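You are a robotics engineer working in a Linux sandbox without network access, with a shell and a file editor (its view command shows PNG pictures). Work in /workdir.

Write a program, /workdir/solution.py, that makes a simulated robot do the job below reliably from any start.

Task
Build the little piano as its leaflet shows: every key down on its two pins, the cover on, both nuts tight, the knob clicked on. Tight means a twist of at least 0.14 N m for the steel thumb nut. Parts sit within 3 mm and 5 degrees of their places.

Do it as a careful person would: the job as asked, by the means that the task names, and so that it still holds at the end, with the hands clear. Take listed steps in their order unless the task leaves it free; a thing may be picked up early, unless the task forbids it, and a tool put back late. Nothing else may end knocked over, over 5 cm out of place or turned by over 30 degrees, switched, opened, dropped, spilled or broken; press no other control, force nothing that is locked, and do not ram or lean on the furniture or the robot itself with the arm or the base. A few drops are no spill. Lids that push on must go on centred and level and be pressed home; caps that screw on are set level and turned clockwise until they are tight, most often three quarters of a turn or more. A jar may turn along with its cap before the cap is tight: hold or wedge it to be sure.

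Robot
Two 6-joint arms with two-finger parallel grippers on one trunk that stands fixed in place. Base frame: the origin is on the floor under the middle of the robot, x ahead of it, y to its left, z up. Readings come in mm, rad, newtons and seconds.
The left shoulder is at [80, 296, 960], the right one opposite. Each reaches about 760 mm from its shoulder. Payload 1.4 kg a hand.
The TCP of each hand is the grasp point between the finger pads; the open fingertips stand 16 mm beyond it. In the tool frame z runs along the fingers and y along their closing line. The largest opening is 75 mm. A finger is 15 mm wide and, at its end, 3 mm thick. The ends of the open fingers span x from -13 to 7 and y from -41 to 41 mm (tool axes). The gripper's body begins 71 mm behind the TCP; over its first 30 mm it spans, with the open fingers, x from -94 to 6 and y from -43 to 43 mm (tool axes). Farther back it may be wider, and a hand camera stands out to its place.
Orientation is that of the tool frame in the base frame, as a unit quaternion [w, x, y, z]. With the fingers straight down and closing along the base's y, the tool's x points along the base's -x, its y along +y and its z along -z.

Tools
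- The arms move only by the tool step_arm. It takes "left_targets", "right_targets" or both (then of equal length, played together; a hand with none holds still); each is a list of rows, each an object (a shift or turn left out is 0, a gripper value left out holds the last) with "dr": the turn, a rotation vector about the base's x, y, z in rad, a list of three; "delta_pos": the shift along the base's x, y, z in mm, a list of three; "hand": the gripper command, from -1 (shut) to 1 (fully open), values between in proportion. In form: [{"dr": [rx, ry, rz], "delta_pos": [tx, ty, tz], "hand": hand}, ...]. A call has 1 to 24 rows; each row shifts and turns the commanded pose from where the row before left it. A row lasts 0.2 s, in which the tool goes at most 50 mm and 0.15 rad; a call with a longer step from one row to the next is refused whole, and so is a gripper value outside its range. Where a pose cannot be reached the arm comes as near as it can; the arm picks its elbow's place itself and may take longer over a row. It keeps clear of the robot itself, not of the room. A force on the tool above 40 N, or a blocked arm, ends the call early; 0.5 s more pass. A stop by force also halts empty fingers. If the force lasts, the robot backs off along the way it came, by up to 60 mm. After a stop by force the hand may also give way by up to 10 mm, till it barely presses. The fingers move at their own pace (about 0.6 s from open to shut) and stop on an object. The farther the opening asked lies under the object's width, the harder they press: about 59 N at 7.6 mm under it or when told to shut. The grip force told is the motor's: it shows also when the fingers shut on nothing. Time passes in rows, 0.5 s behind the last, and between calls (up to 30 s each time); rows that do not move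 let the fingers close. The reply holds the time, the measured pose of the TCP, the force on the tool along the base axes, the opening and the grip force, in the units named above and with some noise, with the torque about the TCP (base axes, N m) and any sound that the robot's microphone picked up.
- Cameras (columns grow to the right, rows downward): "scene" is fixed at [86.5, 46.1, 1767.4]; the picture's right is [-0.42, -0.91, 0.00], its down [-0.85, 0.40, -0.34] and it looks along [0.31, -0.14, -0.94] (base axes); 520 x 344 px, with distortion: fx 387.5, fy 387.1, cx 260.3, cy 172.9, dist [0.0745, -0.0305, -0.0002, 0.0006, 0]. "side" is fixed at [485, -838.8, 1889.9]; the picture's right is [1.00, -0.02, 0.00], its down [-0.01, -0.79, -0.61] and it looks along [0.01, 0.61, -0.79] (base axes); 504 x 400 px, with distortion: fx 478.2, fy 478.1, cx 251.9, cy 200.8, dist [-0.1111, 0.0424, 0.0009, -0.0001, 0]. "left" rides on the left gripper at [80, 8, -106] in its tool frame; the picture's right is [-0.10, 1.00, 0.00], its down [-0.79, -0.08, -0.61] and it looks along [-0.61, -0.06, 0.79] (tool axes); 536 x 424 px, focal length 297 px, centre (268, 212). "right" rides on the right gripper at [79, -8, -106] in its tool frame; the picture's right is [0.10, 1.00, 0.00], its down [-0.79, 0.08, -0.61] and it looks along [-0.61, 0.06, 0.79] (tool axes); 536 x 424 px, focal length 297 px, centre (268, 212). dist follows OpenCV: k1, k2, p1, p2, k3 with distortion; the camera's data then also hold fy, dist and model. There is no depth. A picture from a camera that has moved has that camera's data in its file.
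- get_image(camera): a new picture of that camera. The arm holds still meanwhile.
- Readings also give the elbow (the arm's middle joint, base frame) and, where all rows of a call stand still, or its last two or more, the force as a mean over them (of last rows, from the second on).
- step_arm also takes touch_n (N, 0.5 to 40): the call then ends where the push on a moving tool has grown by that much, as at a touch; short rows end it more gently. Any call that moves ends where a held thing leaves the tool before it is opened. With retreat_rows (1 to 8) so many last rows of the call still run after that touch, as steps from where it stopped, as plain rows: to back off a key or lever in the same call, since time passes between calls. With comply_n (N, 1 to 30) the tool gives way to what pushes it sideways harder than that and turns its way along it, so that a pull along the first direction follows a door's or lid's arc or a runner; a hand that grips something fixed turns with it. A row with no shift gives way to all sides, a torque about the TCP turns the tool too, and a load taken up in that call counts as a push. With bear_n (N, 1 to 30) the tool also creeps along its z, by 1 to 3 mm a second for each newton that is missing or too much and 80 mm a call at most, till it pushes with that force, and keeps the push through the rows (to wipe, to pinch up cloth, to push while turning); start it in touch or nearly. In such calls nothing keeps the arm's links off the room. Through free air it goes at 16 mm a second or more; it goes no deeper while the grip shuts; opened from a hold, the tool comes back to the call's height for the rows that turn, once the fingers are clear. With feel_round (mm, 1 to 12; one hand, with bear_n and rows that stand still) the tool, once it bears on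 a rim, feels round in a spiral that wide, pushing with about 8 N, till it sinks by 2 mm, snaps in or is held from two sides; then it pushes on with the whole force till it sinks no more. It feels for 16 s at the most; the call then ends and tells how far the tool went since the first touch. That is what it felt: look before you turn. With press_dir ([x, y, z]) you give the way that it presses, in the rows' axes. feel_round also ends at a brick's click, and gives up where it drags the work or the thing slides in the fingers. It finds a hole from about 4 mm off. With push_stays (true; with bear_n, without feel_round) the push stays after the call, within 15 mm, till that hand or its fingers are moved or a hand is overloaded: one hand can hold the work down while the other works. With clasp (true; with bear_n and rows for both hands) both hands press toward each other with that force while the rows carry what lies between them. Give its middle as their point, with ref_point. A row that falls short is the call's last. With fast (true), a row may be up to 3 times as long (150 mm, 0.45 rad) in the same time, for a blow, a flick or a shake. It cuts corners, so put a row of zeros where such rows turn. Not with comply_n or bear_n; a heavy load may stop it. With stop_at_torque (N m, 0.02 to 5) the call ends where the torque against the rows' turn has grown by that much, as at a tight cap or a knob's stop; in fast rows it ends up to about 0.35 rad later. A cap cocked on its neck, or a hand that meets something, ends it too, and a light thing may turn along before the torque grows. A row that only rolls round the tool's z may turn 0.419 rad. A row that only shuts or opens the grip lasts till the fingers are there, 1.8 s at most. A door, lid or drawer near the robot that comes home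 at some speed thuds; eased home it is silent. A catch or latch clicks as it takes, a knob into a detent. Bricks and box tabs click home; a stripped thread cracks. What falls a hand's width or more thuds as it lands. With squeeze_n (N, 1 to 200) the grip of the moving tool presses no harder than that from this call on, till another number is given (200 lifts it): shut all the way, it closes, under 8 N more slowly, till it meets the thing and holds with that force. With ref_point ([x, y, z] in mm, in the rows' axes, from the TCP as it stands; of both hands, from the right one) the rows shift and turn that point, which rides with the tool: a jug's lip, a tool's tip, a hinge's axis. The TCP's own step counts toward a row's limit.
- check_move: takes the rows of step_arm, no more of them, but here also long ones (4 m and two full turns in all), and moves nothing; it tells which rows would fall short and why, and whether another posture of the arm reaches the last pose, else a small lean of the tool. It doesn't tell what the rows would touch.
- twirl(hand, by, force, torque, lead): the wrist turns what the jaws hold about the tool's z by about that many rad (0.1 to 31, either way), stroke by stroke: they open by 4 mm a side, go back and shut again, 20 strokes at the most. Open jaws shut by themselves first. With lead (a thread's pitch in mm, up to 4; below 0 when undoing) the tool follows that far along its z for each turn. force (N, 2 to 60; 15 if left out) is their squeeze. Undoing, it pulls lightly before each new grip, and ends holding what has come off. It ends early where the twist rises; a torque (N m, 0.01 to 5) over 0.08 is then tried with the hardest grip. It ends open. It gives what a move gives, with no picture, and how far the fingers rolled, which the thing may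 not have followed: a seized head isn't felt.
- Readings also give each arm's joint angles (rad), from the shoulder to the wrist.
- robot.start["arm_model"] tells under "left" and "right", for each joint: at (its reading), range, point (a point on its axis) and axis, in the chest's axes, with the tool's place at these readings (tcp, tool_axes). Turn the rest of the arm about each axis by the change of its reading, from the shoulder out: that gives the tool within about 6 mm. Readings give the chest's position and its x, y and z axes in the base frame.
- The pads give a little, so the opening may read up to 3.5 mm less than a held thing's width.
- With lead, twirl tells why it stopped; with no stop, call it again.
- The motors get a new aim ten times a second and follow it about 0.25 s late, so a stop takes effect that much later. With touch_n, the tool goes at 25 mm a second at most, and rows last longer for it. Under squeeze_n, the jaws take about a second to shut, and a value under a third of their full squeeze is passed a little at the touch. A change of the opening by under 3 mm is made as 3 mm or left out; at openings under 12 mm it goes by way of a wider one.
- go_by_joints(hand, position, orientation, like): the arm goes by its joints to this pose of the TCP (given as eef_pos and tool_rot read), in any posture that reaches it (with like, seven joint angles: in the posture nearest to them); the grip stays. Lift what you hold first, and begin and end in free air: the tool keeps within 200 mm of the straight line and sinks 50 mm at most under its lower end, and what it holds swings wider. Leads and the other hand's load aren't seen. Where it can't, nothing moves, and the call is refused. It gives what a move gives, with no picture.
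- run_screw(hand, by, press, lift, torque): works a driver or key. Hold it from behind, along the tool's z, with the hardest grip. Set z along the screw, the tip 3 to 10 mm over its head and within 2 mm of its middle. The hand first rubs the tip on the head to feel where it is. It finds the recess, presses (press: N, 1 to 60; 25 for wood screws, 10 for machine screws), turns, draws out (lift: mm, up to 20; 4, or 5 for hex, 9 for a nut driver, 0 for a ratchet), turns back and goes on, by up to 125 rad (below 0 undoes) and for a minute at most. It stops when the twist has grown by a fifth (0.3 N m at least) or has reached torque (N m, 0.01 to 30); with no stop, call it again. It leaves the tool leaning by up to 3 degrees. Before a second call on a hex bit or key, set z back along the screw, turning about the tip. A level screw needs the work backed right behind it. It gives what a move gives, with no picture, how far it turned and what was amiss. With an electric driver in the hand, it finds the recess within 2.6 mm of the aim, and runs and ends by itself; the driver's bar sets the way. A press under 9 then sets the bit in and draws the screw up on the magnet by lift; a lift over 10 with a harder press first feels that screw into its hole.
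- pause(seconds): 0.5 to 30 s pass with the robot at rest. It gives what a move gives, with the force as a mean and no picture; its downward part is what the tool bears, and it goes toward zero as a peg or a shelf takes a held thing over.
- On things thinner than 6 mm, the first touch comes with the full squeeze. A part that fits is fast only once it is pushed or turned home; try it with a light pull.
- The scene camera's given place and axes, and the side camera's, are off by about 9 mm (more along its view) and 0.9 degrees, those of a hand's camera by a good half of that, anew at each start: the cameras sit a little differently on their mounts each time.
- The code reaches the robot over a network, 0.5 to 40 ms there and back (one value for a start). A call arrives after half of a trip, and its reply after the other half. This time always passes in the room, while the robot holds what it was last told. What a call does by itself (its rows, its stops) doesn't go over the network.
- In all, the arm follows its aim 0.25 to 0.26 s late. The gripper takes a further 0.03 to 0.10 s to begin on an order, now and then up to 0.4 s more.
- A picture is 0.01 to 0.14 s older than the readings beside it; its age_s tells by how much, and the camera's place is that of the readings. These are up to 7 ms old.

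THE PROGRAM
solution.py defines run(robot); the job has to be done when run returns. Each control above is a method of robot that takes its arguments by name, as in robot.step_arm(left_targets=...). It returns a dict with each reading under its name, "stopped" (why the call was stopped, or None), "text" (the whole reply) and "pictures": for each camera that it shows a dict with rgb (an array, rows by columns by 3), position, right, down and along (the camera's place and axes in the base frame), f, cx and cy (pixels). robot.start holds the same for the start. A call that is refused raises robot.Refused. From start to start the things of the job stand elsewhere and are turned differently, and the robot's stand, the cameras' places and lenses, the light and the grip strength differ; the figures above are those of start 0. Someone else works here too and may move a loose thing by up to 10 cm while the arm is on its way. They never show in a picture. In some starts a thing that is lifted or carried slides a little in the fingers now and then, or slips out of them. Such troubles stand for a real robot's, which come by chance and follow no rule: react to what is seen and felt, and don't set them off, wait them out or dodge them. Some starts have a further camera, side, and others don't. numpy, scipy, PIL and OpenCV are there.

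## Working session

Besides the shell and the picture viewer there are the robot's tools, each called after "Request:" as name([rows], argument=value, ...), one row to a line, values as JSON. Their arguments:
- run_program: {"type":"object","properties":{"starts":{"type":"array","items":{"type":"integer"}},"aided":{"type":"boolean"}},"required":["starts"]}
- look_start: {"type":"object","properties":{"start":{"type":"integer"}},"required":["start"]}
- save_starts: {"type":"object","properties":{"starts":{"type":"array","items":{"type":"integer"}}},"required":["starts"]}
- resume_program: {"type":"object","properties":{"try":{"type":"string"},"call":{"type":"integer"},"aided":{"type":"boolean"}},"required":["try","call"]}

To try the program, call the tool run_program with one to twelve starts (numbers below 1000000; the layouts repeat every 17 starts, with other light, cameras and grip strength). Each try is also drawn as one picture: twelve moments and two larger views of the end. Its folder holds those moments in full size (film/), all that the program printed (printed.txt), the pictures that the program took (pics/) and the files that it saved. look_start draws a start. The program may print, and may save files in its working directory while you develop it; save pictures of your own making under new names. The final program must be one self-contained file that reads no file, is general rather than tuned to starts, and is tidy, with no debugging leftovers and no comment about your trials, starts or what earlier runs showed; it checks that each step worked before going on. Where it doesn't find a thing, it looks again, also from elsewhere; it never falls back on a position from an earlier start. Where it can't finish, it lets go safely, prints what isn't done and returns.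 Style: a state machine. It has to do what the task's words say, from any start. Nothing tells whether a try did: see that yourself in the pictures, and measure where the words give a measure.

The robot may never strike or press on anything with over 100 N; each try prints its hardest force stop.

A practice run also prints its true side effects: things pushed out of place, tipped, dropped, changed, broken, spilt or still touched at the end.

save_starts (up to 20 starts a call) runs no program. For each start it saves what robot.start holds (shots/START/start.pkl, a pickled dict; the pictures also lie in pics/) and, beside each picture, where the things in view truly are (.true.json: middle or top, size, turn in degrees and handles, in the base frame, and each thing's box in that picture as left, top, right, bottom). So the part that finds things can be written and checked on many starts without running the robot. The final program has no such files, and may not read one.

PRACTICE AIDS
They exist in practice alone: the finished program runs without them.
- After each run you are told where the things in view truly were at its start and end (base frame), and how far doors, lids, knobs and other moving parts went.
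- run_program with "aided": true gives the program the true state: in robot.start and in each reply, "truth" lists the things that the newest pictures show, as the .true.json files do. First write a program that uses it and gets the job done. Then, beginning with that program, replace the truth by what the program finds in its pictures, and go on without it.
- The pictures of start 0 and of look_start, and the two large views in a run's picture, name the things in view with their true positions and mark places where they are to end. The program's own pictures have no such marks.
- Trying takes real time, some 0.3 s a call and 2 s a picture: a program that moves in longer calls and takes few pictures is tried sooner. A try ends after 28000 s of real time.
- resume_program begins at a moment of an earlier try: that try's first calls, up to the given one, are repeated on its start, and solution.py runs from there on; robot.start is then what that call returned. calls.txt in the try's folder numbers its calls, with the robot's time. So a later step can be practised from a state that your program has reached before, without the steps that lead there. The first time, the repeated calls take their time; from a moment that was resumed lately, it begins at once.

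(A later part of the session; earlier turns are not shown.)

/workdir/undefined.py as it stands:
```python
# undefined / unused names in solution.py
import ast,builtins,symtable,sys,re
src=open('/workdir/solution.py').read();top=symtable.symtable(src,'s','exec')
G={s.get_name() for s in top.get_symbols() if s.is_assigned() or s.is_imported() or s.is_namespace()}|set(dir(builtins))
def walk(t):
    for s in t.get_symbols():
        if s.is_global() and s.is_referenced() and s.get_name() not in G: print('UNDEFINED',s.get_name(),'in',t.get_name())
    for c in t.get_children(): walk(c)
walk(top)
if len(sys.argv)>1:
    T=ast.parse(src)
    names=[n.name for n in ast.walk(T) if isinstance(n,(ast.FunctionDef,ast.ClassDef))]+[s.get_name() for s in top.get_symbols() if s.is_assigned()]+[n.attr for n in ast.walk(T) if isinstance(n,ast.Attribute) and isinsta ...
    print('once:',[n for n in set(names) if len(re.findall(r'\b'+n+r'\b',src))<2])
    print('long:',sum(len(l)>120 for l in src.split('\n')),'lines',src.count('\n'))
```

View /workdir/v/b.png

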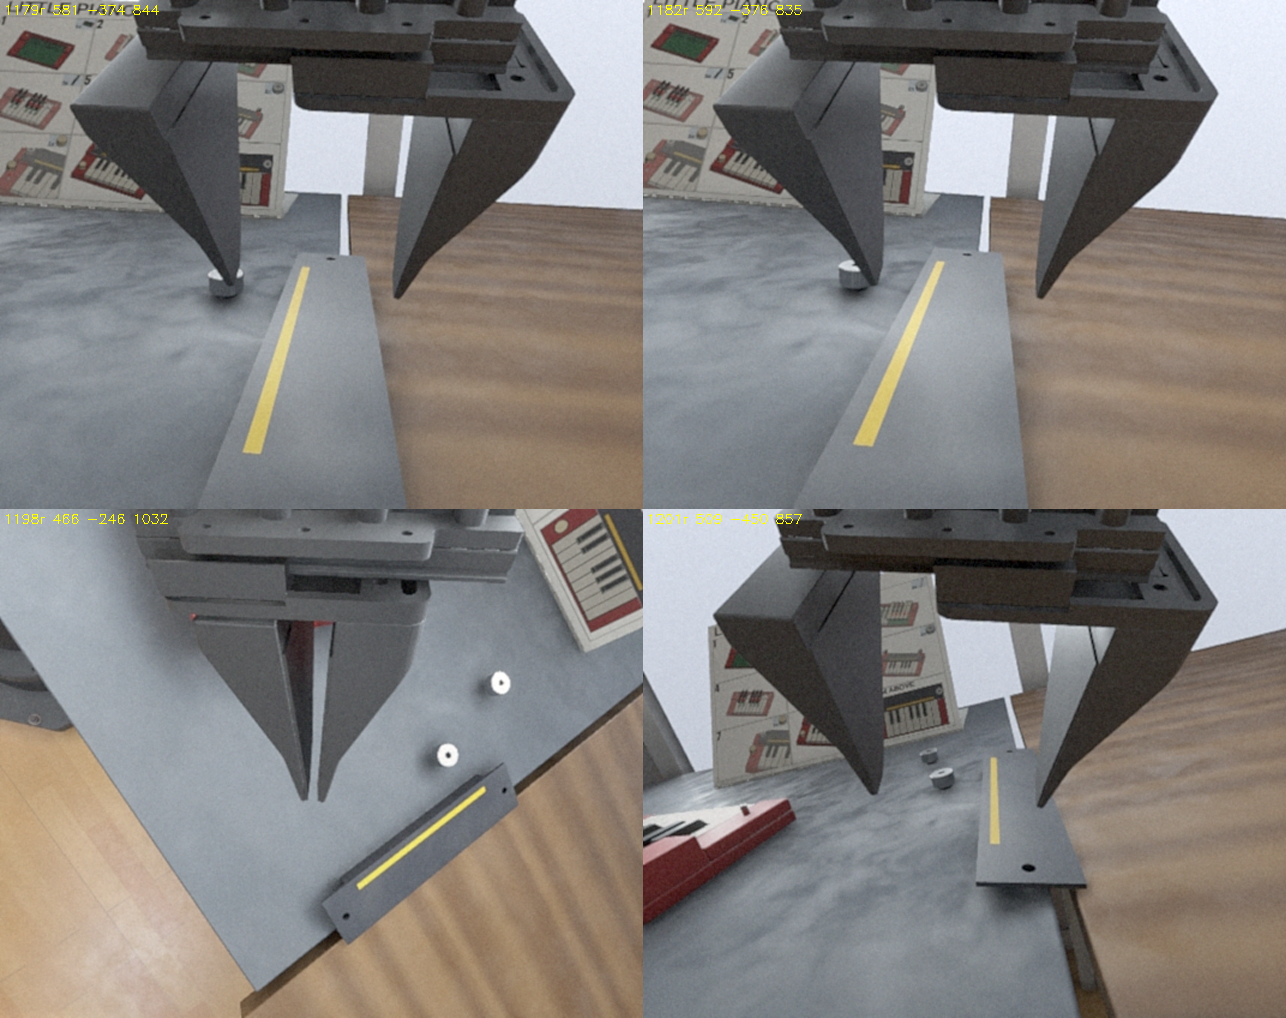

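View /workdir/v/a.png

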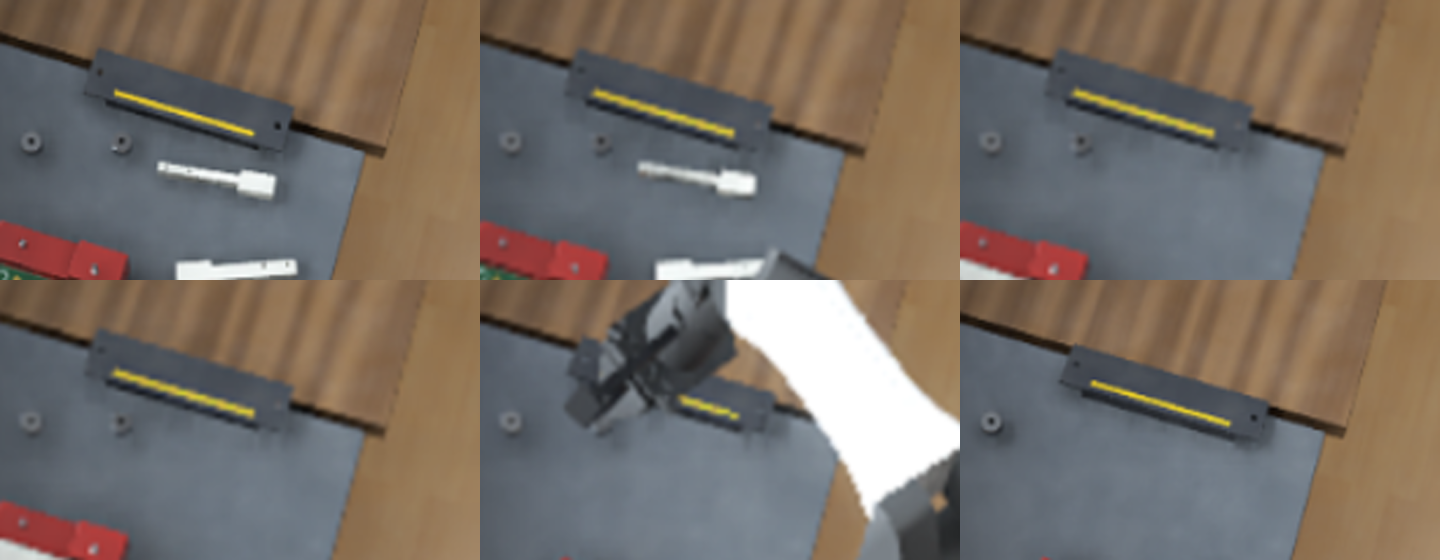

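```bash
cd /workdir && ls && wc -l src/* && cat build.sh && cat exp/go.py
```

```text
P16.pkl
V16.pkl
bed.py
bed2.py
build.sh
c1.py
c2.py
c3.py
c4.py
cal.pkl
casepar.pkl
det4.pkl
dev.py
ed1.py
ed2.py
ed3.py
ed4.py
ed5.py
ed6.py
efit.py
exp
final025.py
fing.pkl
g1.py
g2.py
g3.py
g4.py
geo.py
held.pkl
kin.py
lay.py
lay2.py
mont.py
n1.py
n2.py
nt.sh
nutviews.pkl
obs14.pkl
off.py
p1.py
p2.py
p3.py
p4.py
pf.py
pics
plot.py
pm.py
pm2.py
q1.py
q2.py
q3.py
q4.py
q5.py
q6.py
rot.py
runs
s1.py
s2.py
s3.py
s4.py
s5.py
s6.py
s7.py
s8.py
s9.py
shots
solution.py
src
src020
src021
src022
src024
src025
start0
sub.py
t1.py
t2.py
t3.py
t4.py
t5.py
t6.py
t7.py
t8.py
t9.py
tr.py
u1.py
u2.py
u3.py
u4.py
u5.py
u6.py
u7.py
u8.py
u9.py
undefined.py
v
views4.pkl
w1.py
w2.py
w3.py
w4.py
x1.py
x2.py
x3.py
x4.py
x5.py
x6.py
xlib.py
y1.py
y2.py
y3.py
y4.py
y5.py
z1.py
z2.py
z3.py
z4.py
z5.py
z5b.py
z6.py
z7.py
   172 src/a_geom.py
   264 src/b_shapes.py
   343 src/c_vision.py
   220 src/d_belief.py
   216 src/e_arm.py
   419 src/f_world.py
   368 src/g_plan.py
   291 src/h_skills.py
   274 src/i_machine.py
  2567 total
#!/bin/bash
# build.sh [exp/main.py]: dev build with recorder; no argument: the final program
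cd /workdir
if [ -z "$1" ]; then cat src/*.py > solution.py; else cat src/*.py exp/rec.py "$@" > solution.py; fi
python undefined.py
import glob as _glob,re as _re
def _wrap(cls,name,after=None,before=None):
    f=getattr(cls,name)
    def g(self,*a,**k):
        if before: before(self,*a,**k)
        r=f(self,*a,**k)
        if after: after(self,r,*a,**k)
        return r
    g.__name__=name;setattr(cls,name,g)
def tw(d): return np.r_[d[:3],d[3:]/DEG].round(1)
def rel(b,t,seat): return tw(pose_twist(inv(b.case.pose@seat)@t.pose))
def desc(h): return f'{h.arm.side[0].upper()} at {h.pose[:3,3].round()} yaw {yaw_of(h.pose@pose((0,0,0),FINGERS_DOWN))/DEG:.0f} tilt {180-tilt_of(h.pose)/DEG:.0f}'
def keep(m,state):
    if REC.off: return
    if _N in DROP and time.time()-REC.t0>3600: raise RuntimeError('time')
    t=REC.pause(seconds=.5)['time_s'];n=REC.base+len(REC.log)-1;m.state=state
    _P(open(f'ck{n}_{t:.2f}.pkl','wb')).dump(m);say(f'== ck {n}',state.name,m.count)
    open('notes.txt','w').write('\n'.join(REC.notes))
def planned(m,r):
    p=m.plan
    if r in(State.MOUNT,State.FERRY,State.FETCH,State.STRAIGHTEN): say(r.name,p[0].shape.name,p[0].middle[:2].round(),round(yaw_of(p[0].pose)/DEG),desc(p[1]),p[2].round() if r in(State.FETCH,State.STRAIGHTEN) else carry(p[2],p[0].shape.middle)[:2].round() if r is State.FERRY else '')
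    elif r is State.MOVE_CASE: say(r.name,m.bench.case.middle[:2].round(),round(yaw_of(m.bench.case.pose)/DEG),'to',carry(p[1],CASE.middle)[:2].round(),round(yaw_of(p[1])/DEG),desc(p[0]))
_wrap(Assembly,'choose',planned,lambda m:keep(m,State.CHOOSE))
_wrap(Assembly,'tighten',None,lambda m:keep(m,State.TIGHTEN))
_wrap(Assembly,'press',None,lambda m:keep(m,State.PRESS))
_wrap(Assembly,'recover',None,lambda m,s,t:say('TROUBLE',s.name,m.count,t))
_wrap(Bench,'survey',lambda b,r,*a,**k:say('survey',r,[s.name for s in b.missing()],len(b.parts)))
_wrap(Bench,'calibrate',lambda b,r,a:say('calibrated',r,a.side,(b.belief.mean[a.model.offset]/DEG).round(1)))
_wrap(Hands,'grasp',lambda h,r,t,hold:say('  grasp w',hold.arm.width,'off',(inv(t.pose)@hold.arm.tool-hold.pose)[:3,3].round(1)))
def pre(h,a,**k): h.g0=a.held.grip
def post(h,r,a,**k):
    b=h.bench;say('   held',tw(pose_twist(inv(h.g0)@a.held.grip)) if a.held.grip is not h.g0 else '=',a.width,'case' if b.case in r else '-',len(r))
_wrap(Hands,'look',post,pre)
_wrap(Hands,'bring',lambda h,r,a,s,o:say('  lean',a.seat_yaw/DEG,np.array([k.lean/DEG for k in h.bench.marks]).round(1)) if s.shape in KEYS else 0)
_wrap(Assembly,'settle',lambda m,r:say('  leans',np.array([k.lean/DEG for k in m.bench.marks]).round(1)))
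_wrap(Hands,'off_seat',lambda h,r,t,s:say('  height',rel(h.bench,t,s.seat),np.round(r,1),t.holder.lead.round(1)))
_wrap(Hands,'measure',lambda h,r,*a:say('  measure',r))
_wrap(Hands,'slide_case',lambda h,r,*a:say('  case',h.bench.case.middle[:2].round(),round(yaw_of(h.bench.case.pose)/DEG)))
_wrap(Hands,'push',lambda h,r,t,*a:say('  pushed'))
_wrap(Hands,'lay',lambda h,r,*a:say('  laid'))
_wrap(Hands,'press_down',lambda h,r,*a:say('  touch',r))
_wrap(Arm,'orbit',lambda a,r,x:say('   orbit',x))
_wrap(Arm,'rock',lambda a,r,*x:say('   rock'))
_wrap(Hands,'snap_on',lambda h,r,a:say('  snap',r,a.sounds))
_wrap(Hands,'wrench',lambda h,r,a,n,x,i:say('  wrench',r,'idle',i,[o[a.side+'_wrist_torque'][2] for _,_,o in REC.log[-14:] if a.side+'_wrist_torque' in o],a.sounds))
_wrap(Hands,'screw',lambda h,r,a,n:say('  screw',r,a.sounds))
def resume(robot):
    REC.base=0
    if robot.start['time_s']<.01: return None
    f=max(_glob.glob(f"/workdir/runs/*/ck*_{robot.start['time_s']:.2f}.pkl"),key=os.path.getmtime);REC.base=int(_re.findall(r'ck(\d+)',f)[0]);say('resumed',f)
    return restore(f)
SKIP=();DROP=()
_N=int(_re.findall(r'start(\d+)',os.getcwd()+'start0')[0]);_rng=np.random.default_rng(_N)
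def drop_tests():
    fly,play,survey,choose=Bench.fly,Arm.play,Bench.survey,Assembly.choose
    def fly2(b,arm,goal,width=None):
        arm.letgo=bool(arm.held) and _rng.random()<(.8 if _N in SKIP else .6)
        try: fly(b,arm,goal,width)
        finally: arm.letgo=False
    def play2(a,angles,width=None,rest=0,**o):
        if not getattr(a,'letgo',0) or not 6<len(angles)<25: return play(a,angles,width,rest,**o)
        k=int(_rng.integers(2,len(angles)-2));head=len(a.rows_through(angles[:k]));rows=a.rows_through(angles[:k+3]);rows[head]['hand']=float(min(2*(a.width+16)/OPEN-1,1))
        for j in range(0,len(rows),24): a.read(a.robot.step_arm(**{a.side+'_targets':rows[j:j+24]}))
        a.aim=angles[k+2];t=a.held;at=a.model.tool(Stance(angles[k],0.))@t.grip
        say('DROPTEST',t.shape.name,(carry(at,t.shape.middle)-TABLE*UP).round(),k,len(angles));raise Dropped(t)
    def survey2(b,lost_at=None,views=30):
        r=survey(b,lost_at,views if lost_at is None else 7)
        if not r and lost_at is not None:
            for s in b.missing(): say('GIVEUP',s.name);STOCK[s]-=1
        say('  askew',[(t.shape.name,t.middle.round(),round(tilt_of(t.pose)/DEG)) for t in b.parts if t.askew])
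        return r
    def choose2(m):
        while m.count<17 and not any(t.loose and t.shape is m.step.shape for t in m.bench.parts): m.step_done()
        return choose(m)
    Bench.fly,Arm.play,Bench.survey,Assembly.choose=fly2,play2,survey2,choose2
def main(robot):
    m=resume(robot)
    if _N in DROP: drop_tests()
    if m is None: m=Assembly(robot);m.state=State.ORIENT;m.count=13*(_N in SKIP)
    try: m.run(m.state)
    finally: say('END count',m.count,'troubles',m.troubles,loud=True)
```

```bash
cd /workdir && cat src/e_arm.py
```

```text
# --------------------------------------------------------------------------
# An arm: true poses in, rows for step_arm out
# --------------------------------------------------------------------------
OPEN, SHUT = 75.0, 4.0
ROW_SHIFT, ROW_TURN = 45.0, 0.14
FULL_SQUEEZE = 200


class Trouble(Exception):
    """A step did not work."""


class Lost(Trouble):
    def __init__(self, thing):
        super().__init__(f"the {thing.shape.name} is not where it was")
        self.thing = thing


class Dropped(Trouble):
    def __init__(self, thing):
        super().__init__(f"the {thing.shape.name} slipped out of the fingers")
        self.thing = thing


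def tool_spheres(width):
    """Centres and radii that fill the fingers, the gripper's body and the camera."""
    spheres = []
    for z, count in ((14, 3), (9, 4), (3, 5), (-5, 5), (-15, 5), (-32, 4), (-55, 3)):
        thickness = np.interp(-z, -FINGER[4:7, 2], FINGER[4:7, 1])
        for x in np.linspace(6, max(-7 - 0.9 * max(12 - z, 0), -80), count):
            spheres += [(x, side * (width / 2 + y), z, 0) for side in (1, -1) for y in (0, thickness)]
    spheres += [(x, y, -86, 16) for x in (-80, -44, -8) for y in (-40, 0, 40)]
    return np.array(spheres + [(-44, 0, -130, 38), (80, 0, -108, 22), (40, 0, -112, 12)], float)


def guard_spheres(width):
    """The spheres round the fingers, the gripper's body and the camera that the robot keeps off its own trunk."""
    finger = np.array([(1, -1, 9, 22), (-12, -2, -28, 37), (-45, 6, -47, 32), (-1, 18, -53, 24), (-86, 17, -63, 25)])
    half = np.vstack([finger + (0, width / 2, 0, 0), [(-79, 28, -81, 30), (0, 32, -71, 21), (93, 5, -119, 18)]])
    return np.vstack([half, half * (1, -1, 1, 1), [(40, 0, -115, 23)]])


def over(tool, height):
    """The poses at a height over tool poses; close to the robot's beam they stand off from it."""
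    off = np.minimum(height * np.interp(tool[..., 0, 3], (165, 205), (0.9, 0)), 30)
    return shifted(tool, np.multiply.outer(off, (1, 0, 0)) + height * UP)


class Arm:
    def __init__(self, robot, belief, side):
        self.robot, self.side = robot, side
        self.model = ArmModel(belief, robot.start, side)
        self.kinematics = self.model.kinematics
        self.lens = Lens(robot.start["pictures"][side])
        self.stance = Stance(self.kinematics.inverse(read_pose(robot.start, side)), np.zeros(6))
        self.sounds = ""
        self.read(robot.start)
        self.aim, self.free_lead = self.stance.q, -1.0
        self.held, self.held_width, self.seat_yaw = None, 0.0, 0.0

    @property
    def tool(self):
        return self.model.tool(self.stance)

    @property
    def camera(self):
        return self.tool @ self.model.mount()

    def read(self, reply):
        q = self.kinematics.inverse(read_pose(reply, self.side))
        self.stance = Stance(q, np.clip(self.stance.play + (q - self.stance.q) / (0.15 * DEG), -1, 1))
        self.width = reply[self.side + "_width"]
        self.force = np.array(reply.get(self.side + "_mean force", reply[self.side + "_wrist_force"]))
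        self.torque = np.array(reply[self.side + "_wrist_torque"])
        self.sounds += str(reply.get("heard") or "")
        self.reply = reply

    def take(self, thing, grip):
        self.held, self.held_width, self.seat_yaw, self.sounds = thing, self.width, 0.0, ""
        thing.holder, thing.grip, thing.carrier = self, grip, None

    def load(self):
        return carry(self.held.grip, self.held.shape.rim()) if self.held else ()

    def spheres(self, q, local):
        """Spheres given in the tool frame, and those of the wrist, where a stack of readings puts them."""
        frames = self.kinematics.frames(q)
        wrist = [frames[3][:, :3, 3], frames[5][:, :3, 3], (frames[4] @ (45, 0, 0, 1))[:, :3]]
        return np.concatenate([carry(frames[6], local[:, :3]), np.stack(wrist, 1)], 1), np.r_[local[:, 3], 50, 45, 42]

    def rows_through(self, angles):
        """Rows from the aim through the given joint angles, none of them too long."""
        rows, last = [], self.aim
        for q in angles:
            for count in itertools.count(1):
                poses = self.kinematics.forward(np.linspace(last, q, count + 1))
                steps = [(b[:3, 3] - a[:3, 3], rot_log(b[:3, :3] @ a[:3, :3].T)) for a, b in zip(poses, poses[1:])]
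                if all(np.linalg.norm(s) < ROW_SHIFT and np.linalg.norm(r) < ROW_TURN for s, r in steps):
                    break
            rows += [{"delta_pos": s.tolist(), "dr": r.tolist()} for s, r in steps]
            last = q
        return rows

    def play(self, angles, width=None, rest=0, **options):
        """Runs through joint angles, then rests for some rows; False if it was cut short."""
        rows = self.rows_through(angles) + [{"delta_pos": [0, 0, 0]} for _ in range(rest)]
        if width is not None:
            rows[0]["hand"] = float(np.clip(2 * width / OPEN - 1, -1, 1))
        height, fall = self.tool[2, 3], -sum(row["delta_pos"][2] for row in rows)
        for first in range(0, len(rows), 24):
            self.read(self.robot.step_arm(**{self.side + "_targets": rows[first:first + 24]}, **options))
            cut_short = self.reply["stopped"] or "short" in self.reply["text"] or "reach" in self.reply["text"]
            if cut_short:
                self.read(self.robot.pause(seconds=0.5))
                self.aim = self.stance.q
            if self.held and self.width < self.held_width - 4:
                self.aim = self.stance.q
                raise Dropped(self.held)
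            if cut_short:
                return False
        self.aim = angles[-1] if len(angles) else self.aim
        if fall > 1 and height - self.tool[2, 3] > min(0.7 * fall, 8):
            self.free_lead = min(self.lead[2], -1.0)
        return True

    def set_width(self, width, **options):
        return self.play([], width, rest=2, **options)

    def line_to(self, goal, step, start=None):
        """Joint angles along the straight line to a true pose, about step mm apart."""
        start = self.tool if start is None else start
        shift, spin = goal[:3, 3] - start[:3, 3], rot_log(goal[:3, :3] @ start[:3, :3].T)
        count = max(1, math.ceil((np.linalg.norm(shift) + 150 * np.linalg.norm(spin)) / step))
        shares = np.arange(1, count + 1) / count
        poses = pose(start[:3, 3] + shares[:, None] * shift, [rot_exp(s * spin) @ start[:3, :3] for s in shares])
        side = self.stance.play
        for _ in range(2):
            angles, _ = self.model.angles_for(poses, side)
            side = np.clip(self.stance.play + (angles - self.stance.q) / (0.3 * DEG), -1, 1)
        return list(angles)

    def move(self, goal, step=15.0, **options):
        return self.play(self.line_to(goal, step), **options)

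    def rise(self, height, step=5.0):
        """Goes up, and on by what the soft joints left out."""
        goal = over(self.tool, height)
        for extra in (6, 0, 0):
            if not self.glide(shifted(goal, extra * UP), step, rest=2) or (goal - self.tool)[2, 3] < 6:
                break

    def glide(self, goal, step=2.0, **options):
        """Moves to a true pose, the aim keeping its lead over the arm."""
        lead = self.aim - self.stance.q
        return self.play([q + lead for q in self.line_to(goal, step)], **{"rest": 1, **options})

    def sway(self, shifts, spins=None, about=None, **options):
        """Leads the aim through shifts and turns (about a point), each counted from where it is now."""
        aim = self.kinematics.forward(self.aim)
        spins = np.zeros_like(shifts) if spins is None else spins
        turns = np.array([rot_exp(spin) for spin in spins])
        lever = NOWHERE if about is None else self.tool[:3, 3] - about
        aims = pose(aim[:3, 3] + shifts + turns @ lever - lever, turns @ aim[:3, :3])
        return self.play(list(self.kinematics.inverse(aims)), **{"rest": 1, **options})

    def nudge(self, shift, spin=NOWHERE, about=None, **options):
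        return self.sway(np.array([shift], float), [spin], about, **options)

    def orbit(self, radius):
        """Stirs the aim round in a spiral, out to the radius and back."""
        angles = np.arange(1, 23) * 0.85
        radii = radius * np.minimum(np.linspace(0.45, 1.1, 22), np.linspace(7, 0, 22))
        return self.sway(radii[:, None] * turn(2, angles)[:, :, 0])

    def rock(self, about, angle):
        """Turns the aim to and fro about an upright axis."""
        angles = angle * np.sin(np.linspace(0, 2 * math.pi, 13)[1:])
        return self.sway(np.zeros((12, 3)), angles[:, None] * UP, about)

    def give(self, force):
        """How far under the tool the aim must lie for the soft joints to press with a force."""
        reach = np.linalg.norm((self.tool[:3, 3] - self.kinematics.base)[:2])
        return force * max(reach, 380) ** 2 / 88000

    @property
    def lead(self):
        """How far the aim lies beyond the tool."""
        aim, tool = self.kinematics.forward(np.array([self.aim, self.stance.q]))
        return (aim - tool)[:3, 3]

    @property
    def pressing(self):
        """How much farther the aim lies under the tool than it does when the tool sinks freely."""
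        return self.free_lead - self.lead[2]

    def descend(self, goal, engaged=0.0):
        """Sinks to a true pose in small steps, steering down to `engaged` mm over it; False if held up."""
        refusals = 0
        for count in range(45):
            height = (self.tool - goal)[2, 3]
            if height < 0.7 or self.pressing > 6 or refusals > 2:
                break
            beside, free = (over(goal, max(height - 10, 0)) - self.tool)[:2, 3], height - engaged
            fall = np.clip((free if free > 0 else height) / 4, 1.3, 4)
            if 0 < free < 4 and np.linalg.norm(beside) > 0.6 and count < 25:
                fall = 0.4
            gain = 0.5 if free > -0.5 else 0.0
            spin = 0.4 * gain * rot_log(goal[:3, :3] @ self.tool[:3, :3].T)
            refusals += not self.nudge(np.r_[gain * beside, -fall], spin)
        return (self.tool - goal)[2, 3] < 1.5

    def relax(self):
        """Takes the aim back to where the tool is, so that it presses on nothing."""
        self.play([self.stance.q], rest=1)
```

```bash
cd /workdir && cat src/h_skills.py
```

```text
# --------------------------------------------------------------------------
# What the hands do with a part
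# --------------------------------------------------------------------------
AIMED_TWIST, LEAST_TWIST = 0.24, 0.18
RUNNING_SQUEEZE = 30
NUT_GRIP_HEIGHT = 20.5
NUT_OPENING = 38.0
SNAP_FORCE = 32.0


class Hands:
    def __init__(self, bench):
        self.bench = bench

    # ---- taking and laying down ------------------------------------------
    def reach_for(self, thing, hold, opening, leeway=7):
        """Brings the fingers over a thing, checking by eye that it lies as planned."""
        bench, arm, planned = self.bench, hold.arm, thing.pose
        bench.travel(arm, over(planned @ hold.pose, 40), opening)
        seen = thing in bench.look(arm, wanted=thing)[1]
        if seen or not thing.misses:
            if np.abs(carry(thing.pose, thing.shape.outline()) - carry(planned, thing.shape.outline())).max() > leeway:
                raise Trouble(f"the {thing.shape.name} does not lie as planned")
            arm.move(over(thing.pose @ hold.pose, 20), 5, rest=2)
            seen = thing in bench.look(arm, wanted=thing)[1] or seen and not thing.misses
        if not seen:
            raise Lost(thing)

    def shut_on(self, thing, hold, at):
        """Lowers the fingers beside a thing at a pose and grips it; returns its pose in the tool frame."""
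        arm, width = hold.arm, GRIPS[thing.shape]["width"][hold.number]
        if not arm.descend(at @ hold.pose):
            raise Trouble(f"the fingers did not get down beside the {thing.shape.name}")
        opening = arm.width
        arm.set_width(0, squeeze_n=FULL_SQUEEZE)
        if not width - 4 < arm.width < width + 2:
            found = arm.width
            arm.set_width(opening)
            raise Trouble(f"the grip on the {thing.shape.name} is {found:.0f} mm wide")
        miss = inv(hold.pose) @ inv(at) @ arm.tool
        miss[1, 3] = 0
        return inv(squared(thing.shape, hold) @ miss)

    def grasp(self, thing, hold):
        self.reach_for(thing, hold, min(GRIPS[thing.shape]["width"][hold.number] + PLAY_TO_PICK, OPEN))
        try:
            return self.shut_on(thing, hold, thing.pose)
        except Trouble:
            thing.doubt(4, 4 * DEG)
            raise

    def pick(self, thing, hold):
        hold.arm.take(thing, self.grasp(thing, hold))
        hold.arm.rise(22, 6)
        self.look(hold.arm, first=True)

    def look(self, arm, first=False):
        """Looks at the bench and at the held part: first for how it lies in the fingers, then for whether it slid."""
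        thing, view = arm.held, self.bench.photograph(arm)
        guess, to_part = inv(arm.model.mount()) @ thing.grip, adjoint(inv(thing.grip) @ pose((0, 0, 9)))
        if thing.shape.turns:
            near, far = spread_of((1.2, 0.4, 0.8), (0.01, 0.02, 0.01)), spread_of((5, 0.6, 5), (0.015, 0.2, 0.015))
        else:
            near, far = spread_of((1.2, 0.4, 0.6), 0.003), spread_of((2, 0.6, 4), 0.003)
        fit, slid = (view.fit(thing.shape, guess, to_part @ spread @ to_part.T)
                     for spread in (near / (1 if first else 30), far))
        if slid and trust(slid) > max(trust(fit) + 0.25 if fit else 0, 0.72):
            thing.grip = arm.model.mount() @ slid.pose
        elif first and fit and trust(fit) > 0.45:
            thing.grip = arm.model.mount() @ fit.pose
        return self.bench.look(arm, view)[1]

    @staticmethod
    def let_go(arm, play=PLAY_TO_SEAT):
        """Opens a little and draws the fingers straight up."""
        arm.held = None
        arm.set_width(min(arm.width + play, OPEN))
        arm.rise(28)

    def lay(self, arm, spot):
        thing = arm.held
        self.bench.travel(arm, over(spot @ inv(thing.grip), 25))
        self.look(arm)
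        arm.descend(shifted(spot @ inv(thing.grip), -0.5 * UP))
        if (arm.tool - spot @ inv(thing.grip))[2, 3] > 6:
            arm.relax()
            raise Trouble(f"the {thing.shape.name} did not get down to the table")
        thing.lay(thing.pose, 2, 2 * DEG)
        self.let_go(arm, PLAY_TO_PICK)
        self.bench.look(arm)

    # ---- seating ---------------------------------------------------------
    def over_seat(self, arm, step, height, offset=(0, 0)):
        """The tool pose that holds the part at a height over its seat."""
        place = pose((*offset, height), turn(2, arm.seat_yaw))
        return self.bench.case.pose @ step.seat @ place @ inv(arm.held.grip)

    def passing_lean(self, step):
        """The turn on its pins that lets a key pass the white keys beside it."""
        leans = [key.lean for key in self.bench.marks if abs(key.seat[0, 3] - step.seat[0, 3]) < PITCH + 1]
        if not leans:
            return 0.0
        if step.shape is BLACK:
            return np.clip(np.mean(leans), -KEY_PLAY, KEY_PLAY)
        return np.clip((leans[0] + 0.3 * DEG) / (2 if step.shape is KEY_TOP else 1), 0, KEY_PLAY)

    def bring(self, arm, step, offset):
        """Brings the held part close over its seat and looks at both; the cover first peeks past it."""
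        bench = self.bench
        for height, aside in ((30, 56), (14, 40), (12, 0)) if step.shape is COVER else ((30, 0), (14, 0)):
            goals = np.array([self.over_seat(arm, step, step.catch + h, np.add(offset, (0, share * aside)))
                              for share in (-1, -0.65, 0.7, 0) for h in (height, 12)])
            room, wide, _ = bench.clearance(arm, goals, arm.width, (), arm.load())
            if room.max() < 0:
                raise Trouble(f"the seat of the {step.shape.name} is out of reach in this grip")
            goal = goals[np.argmax((room > 0) * (1 + (wide > 3)))]
            if np.linalg.norm((goal - arm.tool)[:2, 3]) > 65 or (goal[:3, :3] * arm.tool[:3, :3]).sum() < 2.95:
                bench.travel(arm, goal)
            else:
                arm.move(goal, 5, rest=2)
            if bench.case not in self.look(arm) and bench.case.misses:
                raise Lost(bench.case)
            if step.shape in KEYS:
                arm.seat_yaw = self.passing_lean(step)

    def off_seat(self, thing, step):
        """How far the bores of a part lie beside their places, and how high over them."""
        bores = step.shape.bores
        error = carry(thing.pose, bores) - carry(self.bench.case.pose @ step.seat, bores)
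        return np.linalg.norm(error[:, :2], axis=1).max(), error[:, 2].max()

    def thread(self, arm, step):
        """Lowers the held part over its pins, studs or shaft till they guide it."""
        guided = step.catch - min(4.0, (step.catch - step.drop) / 2)
        down = min(step.drop + 2, guided)
        for attempt, offset in enumerate(((0, 0), (0, 0), (0.8, 0), (-0.8, 0), (0, 0.8))):
            self.bring(arm, step, offset)
            arm.descend(self.over_seat(arm, step, step.drop, offset), step.catch - step.drop)
            for radius in (3.0, 5.0, None):
                self.look(arm)
                beside, height = self.off_seat(arm.held, step)
                if beside > 4.5 or height < down or radius is None:
                    break
                if height > guided:
                    arm.orbit(radius)
                else:
                    arm.rock(arm.held.pose[:3, 3], 2.5 * DEG if step.shape is not COVER else 0.7 * DEG)
                arm.descend(self.over_seat(arm, step, step.drop, offset), step.catch + 5)
            if beside < 3.5 and height < (down if attempt < 2 else guided):
                if step.shape in WHITES and arm.seat_yaw > 0.5 * DEG:
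                    arm.nudge(NOWHERE, -1.3 * arm.seat_yaw * UP, arm.held.pose[:3, 3])
                return
            arm.relax()
            arm.rise(step.catch + 20 - height, 4)
            self.bench.unsettle()
        raise Trouble(f"the {step.shape.name} does not go into its seat")

    def press_down(self, thing, hold):
        """Presses the shut fingertips on a part on the case; returns how high it lies over its seat."""
        arm = hold.arm
        spot = carry(thing.pose, (*carry(hold.pose, (0, 0, 9))[:2], thing.shape.height))
        goal = fingertips_at(spot, (thing.pose @ hold.pose)[:3, :3])
        arm.set_width(0)
        for radius in (3.0, 4.5, None):
            arm.move(shifted(goal, 15 * UP), 4, rest=1)
            arm.glide(shifted(goal, min(arm.pressing, 0) * UP - arm.give(3.5) * UP), 2.5, rest=2)
            height = (arm.tool - goal)[2, 3]
            if height < 2 or radius is None:
                break
            arm.orbit(radius)
        arm.move(shifted(goal, 38 * UP), 6, rest=2)
        return height

    def measure(self, arm, view, thing):
        """How far the bores of a part on the case are seen from their places; None if it is not seen."""
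        guess = inv(arm.camera) @ thing.pose
        tilt = 0.03 if thing.shape.turns else 0.003
        fit = view.fit(thing.shape, guess, spread_of((0.6, 0.6, 4), (tilt, tilt, tilt / 3)),
                       self.bench.hiding(arm.camera, [thing]))
        if not fit or trust(fit) < 0.5:
            return None
        return np.linalg.norm(carry(fit.pose, thing.shape.bores) - carry(guess, thing.shape.bores), axis=1).max()

    def snap_on(self, arm):
        """Pushes the held knob down, harder and harder, till it is heard to snap."""
        while not any(sound in arm.sounds for sound in ("snap", "click")):
            if arm.force[2] > SNAP_FORCE or -arm.lead[2] > arm.give(SNAP_FORCE + 4):
                break
            if not arm.nudge(-arm.give(2.5) * UP, rest=2):
                break
        arm.play(list(np.linspace(arm.aim, arm.stance.q, 5)[1:]), rest=1)
        return any(sound in arm.sounds for sound in ("snap", "click"))

    # ---- screwing --------------------------------------------------------
    def sweep(self, arm, nut):
        """Upright tool poses round a nut, clockwise as far as there is room, and which of them is the present one."""
        centre = carry(nut.pose, NUT_GRIP_HEIGHT * UP)
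        heading = math.atan2(*(centre - arm.kinematics.base)[1::-1])
        tools = pose(centre, tool_turn(heading + np.arange(120, -121, -7.5) * DEG))
        room, wide, _ = self.bench.clearance(arm, tools, NUT_OPENING)
        now = np.argmax(tools[:, :3, 0] @ arm.tool[:3, 0])
        shut_off = np.r_[-1, np.nonzero((room < 0.07) | (wide < 4))[0], len(tools)]
        first, last = shut_off[shut_off < now].max() + 1, shut_off[shut_off > now].min()
        return tools[first:last], now - first

    def wrench(self, arm, nut, angle, idle):
        """Turns the gripped nut on by small steps, at most by an angle; returns the twist that it took."""
        arm.set_width(0, squeeze_n=FULL_SQUEEZE)
        readings, twists = [0.0, 0.0], []
        for _ in range(int(angle / (1.5 * DEG))):
            arm.nudge(NOWHERE, -1.5 * DEG * UP, nut.middle)
            readings.append(arm.torque[2] - idle)
            twists.append(np.mean(readings[-3:]))
            if twists[-1] > AIMED_TWIST or len(twists) > 10 and twists[-1] < twists[-9] + 0.02:
                break
        return max(twists)

    def wind_back(self, arm, nut, lift):
        """Turns the open fingers back round a nut, their tips clear of the cover; returns the lift that this needs."""
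        tools, now = self.sweep(arm, nut)
        arm.play(list(arm.model.angles_for(shifted(tools[:now + 1][::-1], lift * UP))[0]), rest=1)
        sags = [(tools[0] - arm.tool)[2, 3]]
        while abs(sags[-1]) > 1.8 and len(sags) < 6:
            arm.nudge(np.clip(sags[-1], -2, 4) * UP)
            sags.append((tools[0] - arm.tool)[2, 3])
        return np.clip(lift + 0.7 * sags[0], -3, 12)

    def screw(self, arm, nut):
        """Turns a nut that the fingers hold on its stud clockwise, stroke by stroke, till two grips find it tight."""
        turned, idle, stop, lift, snug, firm = 0.0, [0.04], 0.12, 5.0, False, 0
        for _ in range(70):
            tools, now = self.sweep(arm, nut)
            arm.set_width(0, squeeze_n=RUNNING_SQUEEZE)
            if not 17 < arm.width < 23:
                raise Trouble(f"the grip on the nut is {arm.width:.0f} mm wide")
            start = arm.stance.q[5]
            if not snug:
                tools[:, 2, 3] = arm.tool[2, 3] - arm.give(2.5)
                free = arm.play(list(arm.model.angles_for(tools[now + 1:])[0]), rest=1, stop_at_torque=stop)
                snug = not free or arm.torque[2] > np.median(idle) + 0.07
                idle += [arm.torque[2]] if free else []
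            left = (len(tools) - 1 - now) * 7.5 * DEG - (start - arm.stance.q[5])
            if snug and left > 40 * DEG:
                twist = self.wrench(arm, nut, left, np.median(idle))
                snug = twist > LEAST_TWIST / 2
                firm, stop = (firm + (twist > LEAST_TWIST), stop) if snug else (0, stop + 0.02)
            turned += start - arm.stance.q[5]
            arm.relax()
            arm.set_width(NUT_OPENING, squeeze_n=FULL_SQUEEZE)
            if firm == 2 or turned > 24 * math.pi:
                break
            self.bench.look(arm)
            lift = self.wind_back(arm, nut, lift)
        return firm > 0

    # ---- sliding ---------------------------------------------------------
    def slide_case(self, hold, goal):
        """Takes the case by a wall and slides it over the table."""
        arm, case = hold.arm, self.bench.case
        grip = self.grasp(case, hold)
        for _ in range(14):
            at = arm.tool @ grip
            shift, spin = (goal @ inv(grip) - arm.tool)[:3, 3] * (1, 1, 0), wrap(yaw_of(goal) - yaw_of(at))
            far = np.linalg.norm(shift) + 100 * abs(spin)
            if far < 8 or np.linalg.norm(arm.lead) > 45:
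                break
            share = min(1, 25 / far)
            if not arm.glide(pose(arm.tool[:3, 3] + share * shift, turn(2, share * spin) @ arm.tool[:3, :3]), 4):
                break
        arm.relax()
        case.lay(arm.tool @ grip, 4, 3 * DEG)
        self.let_go(arm, PLAY_TO_PICK)
        self.bench.check_case()

    def push(self, thing, hold, shift):
        """Hooks the shut fingertips behind a part, or sets them on it, and leads them along a level shift."""
        arm = hold.arm
        self.reach_for(thing, hold, 0.0, 20)
        goal = shifted(thing.pose @ hold.pose, shift)
        arm.descend(thing.pose @ hold.pose)
        for _ in range(4 + int(np.linalg.norm(shift) / 12)):
            rest = (goal - arm.tool)[:3, 3]
            far = np.linalg.norm(rest[:2])
            if far < 2.5:
                break
            lift = max(rest[2], min(arm.pressing - arm.give(2.0), 3))
            arm.glide(shifted(arm.tool, np.r_[rest[:2] * min(1, 15 / far), lift]), 3)
        arm.relax()
        arm.rise(40, 6)
```

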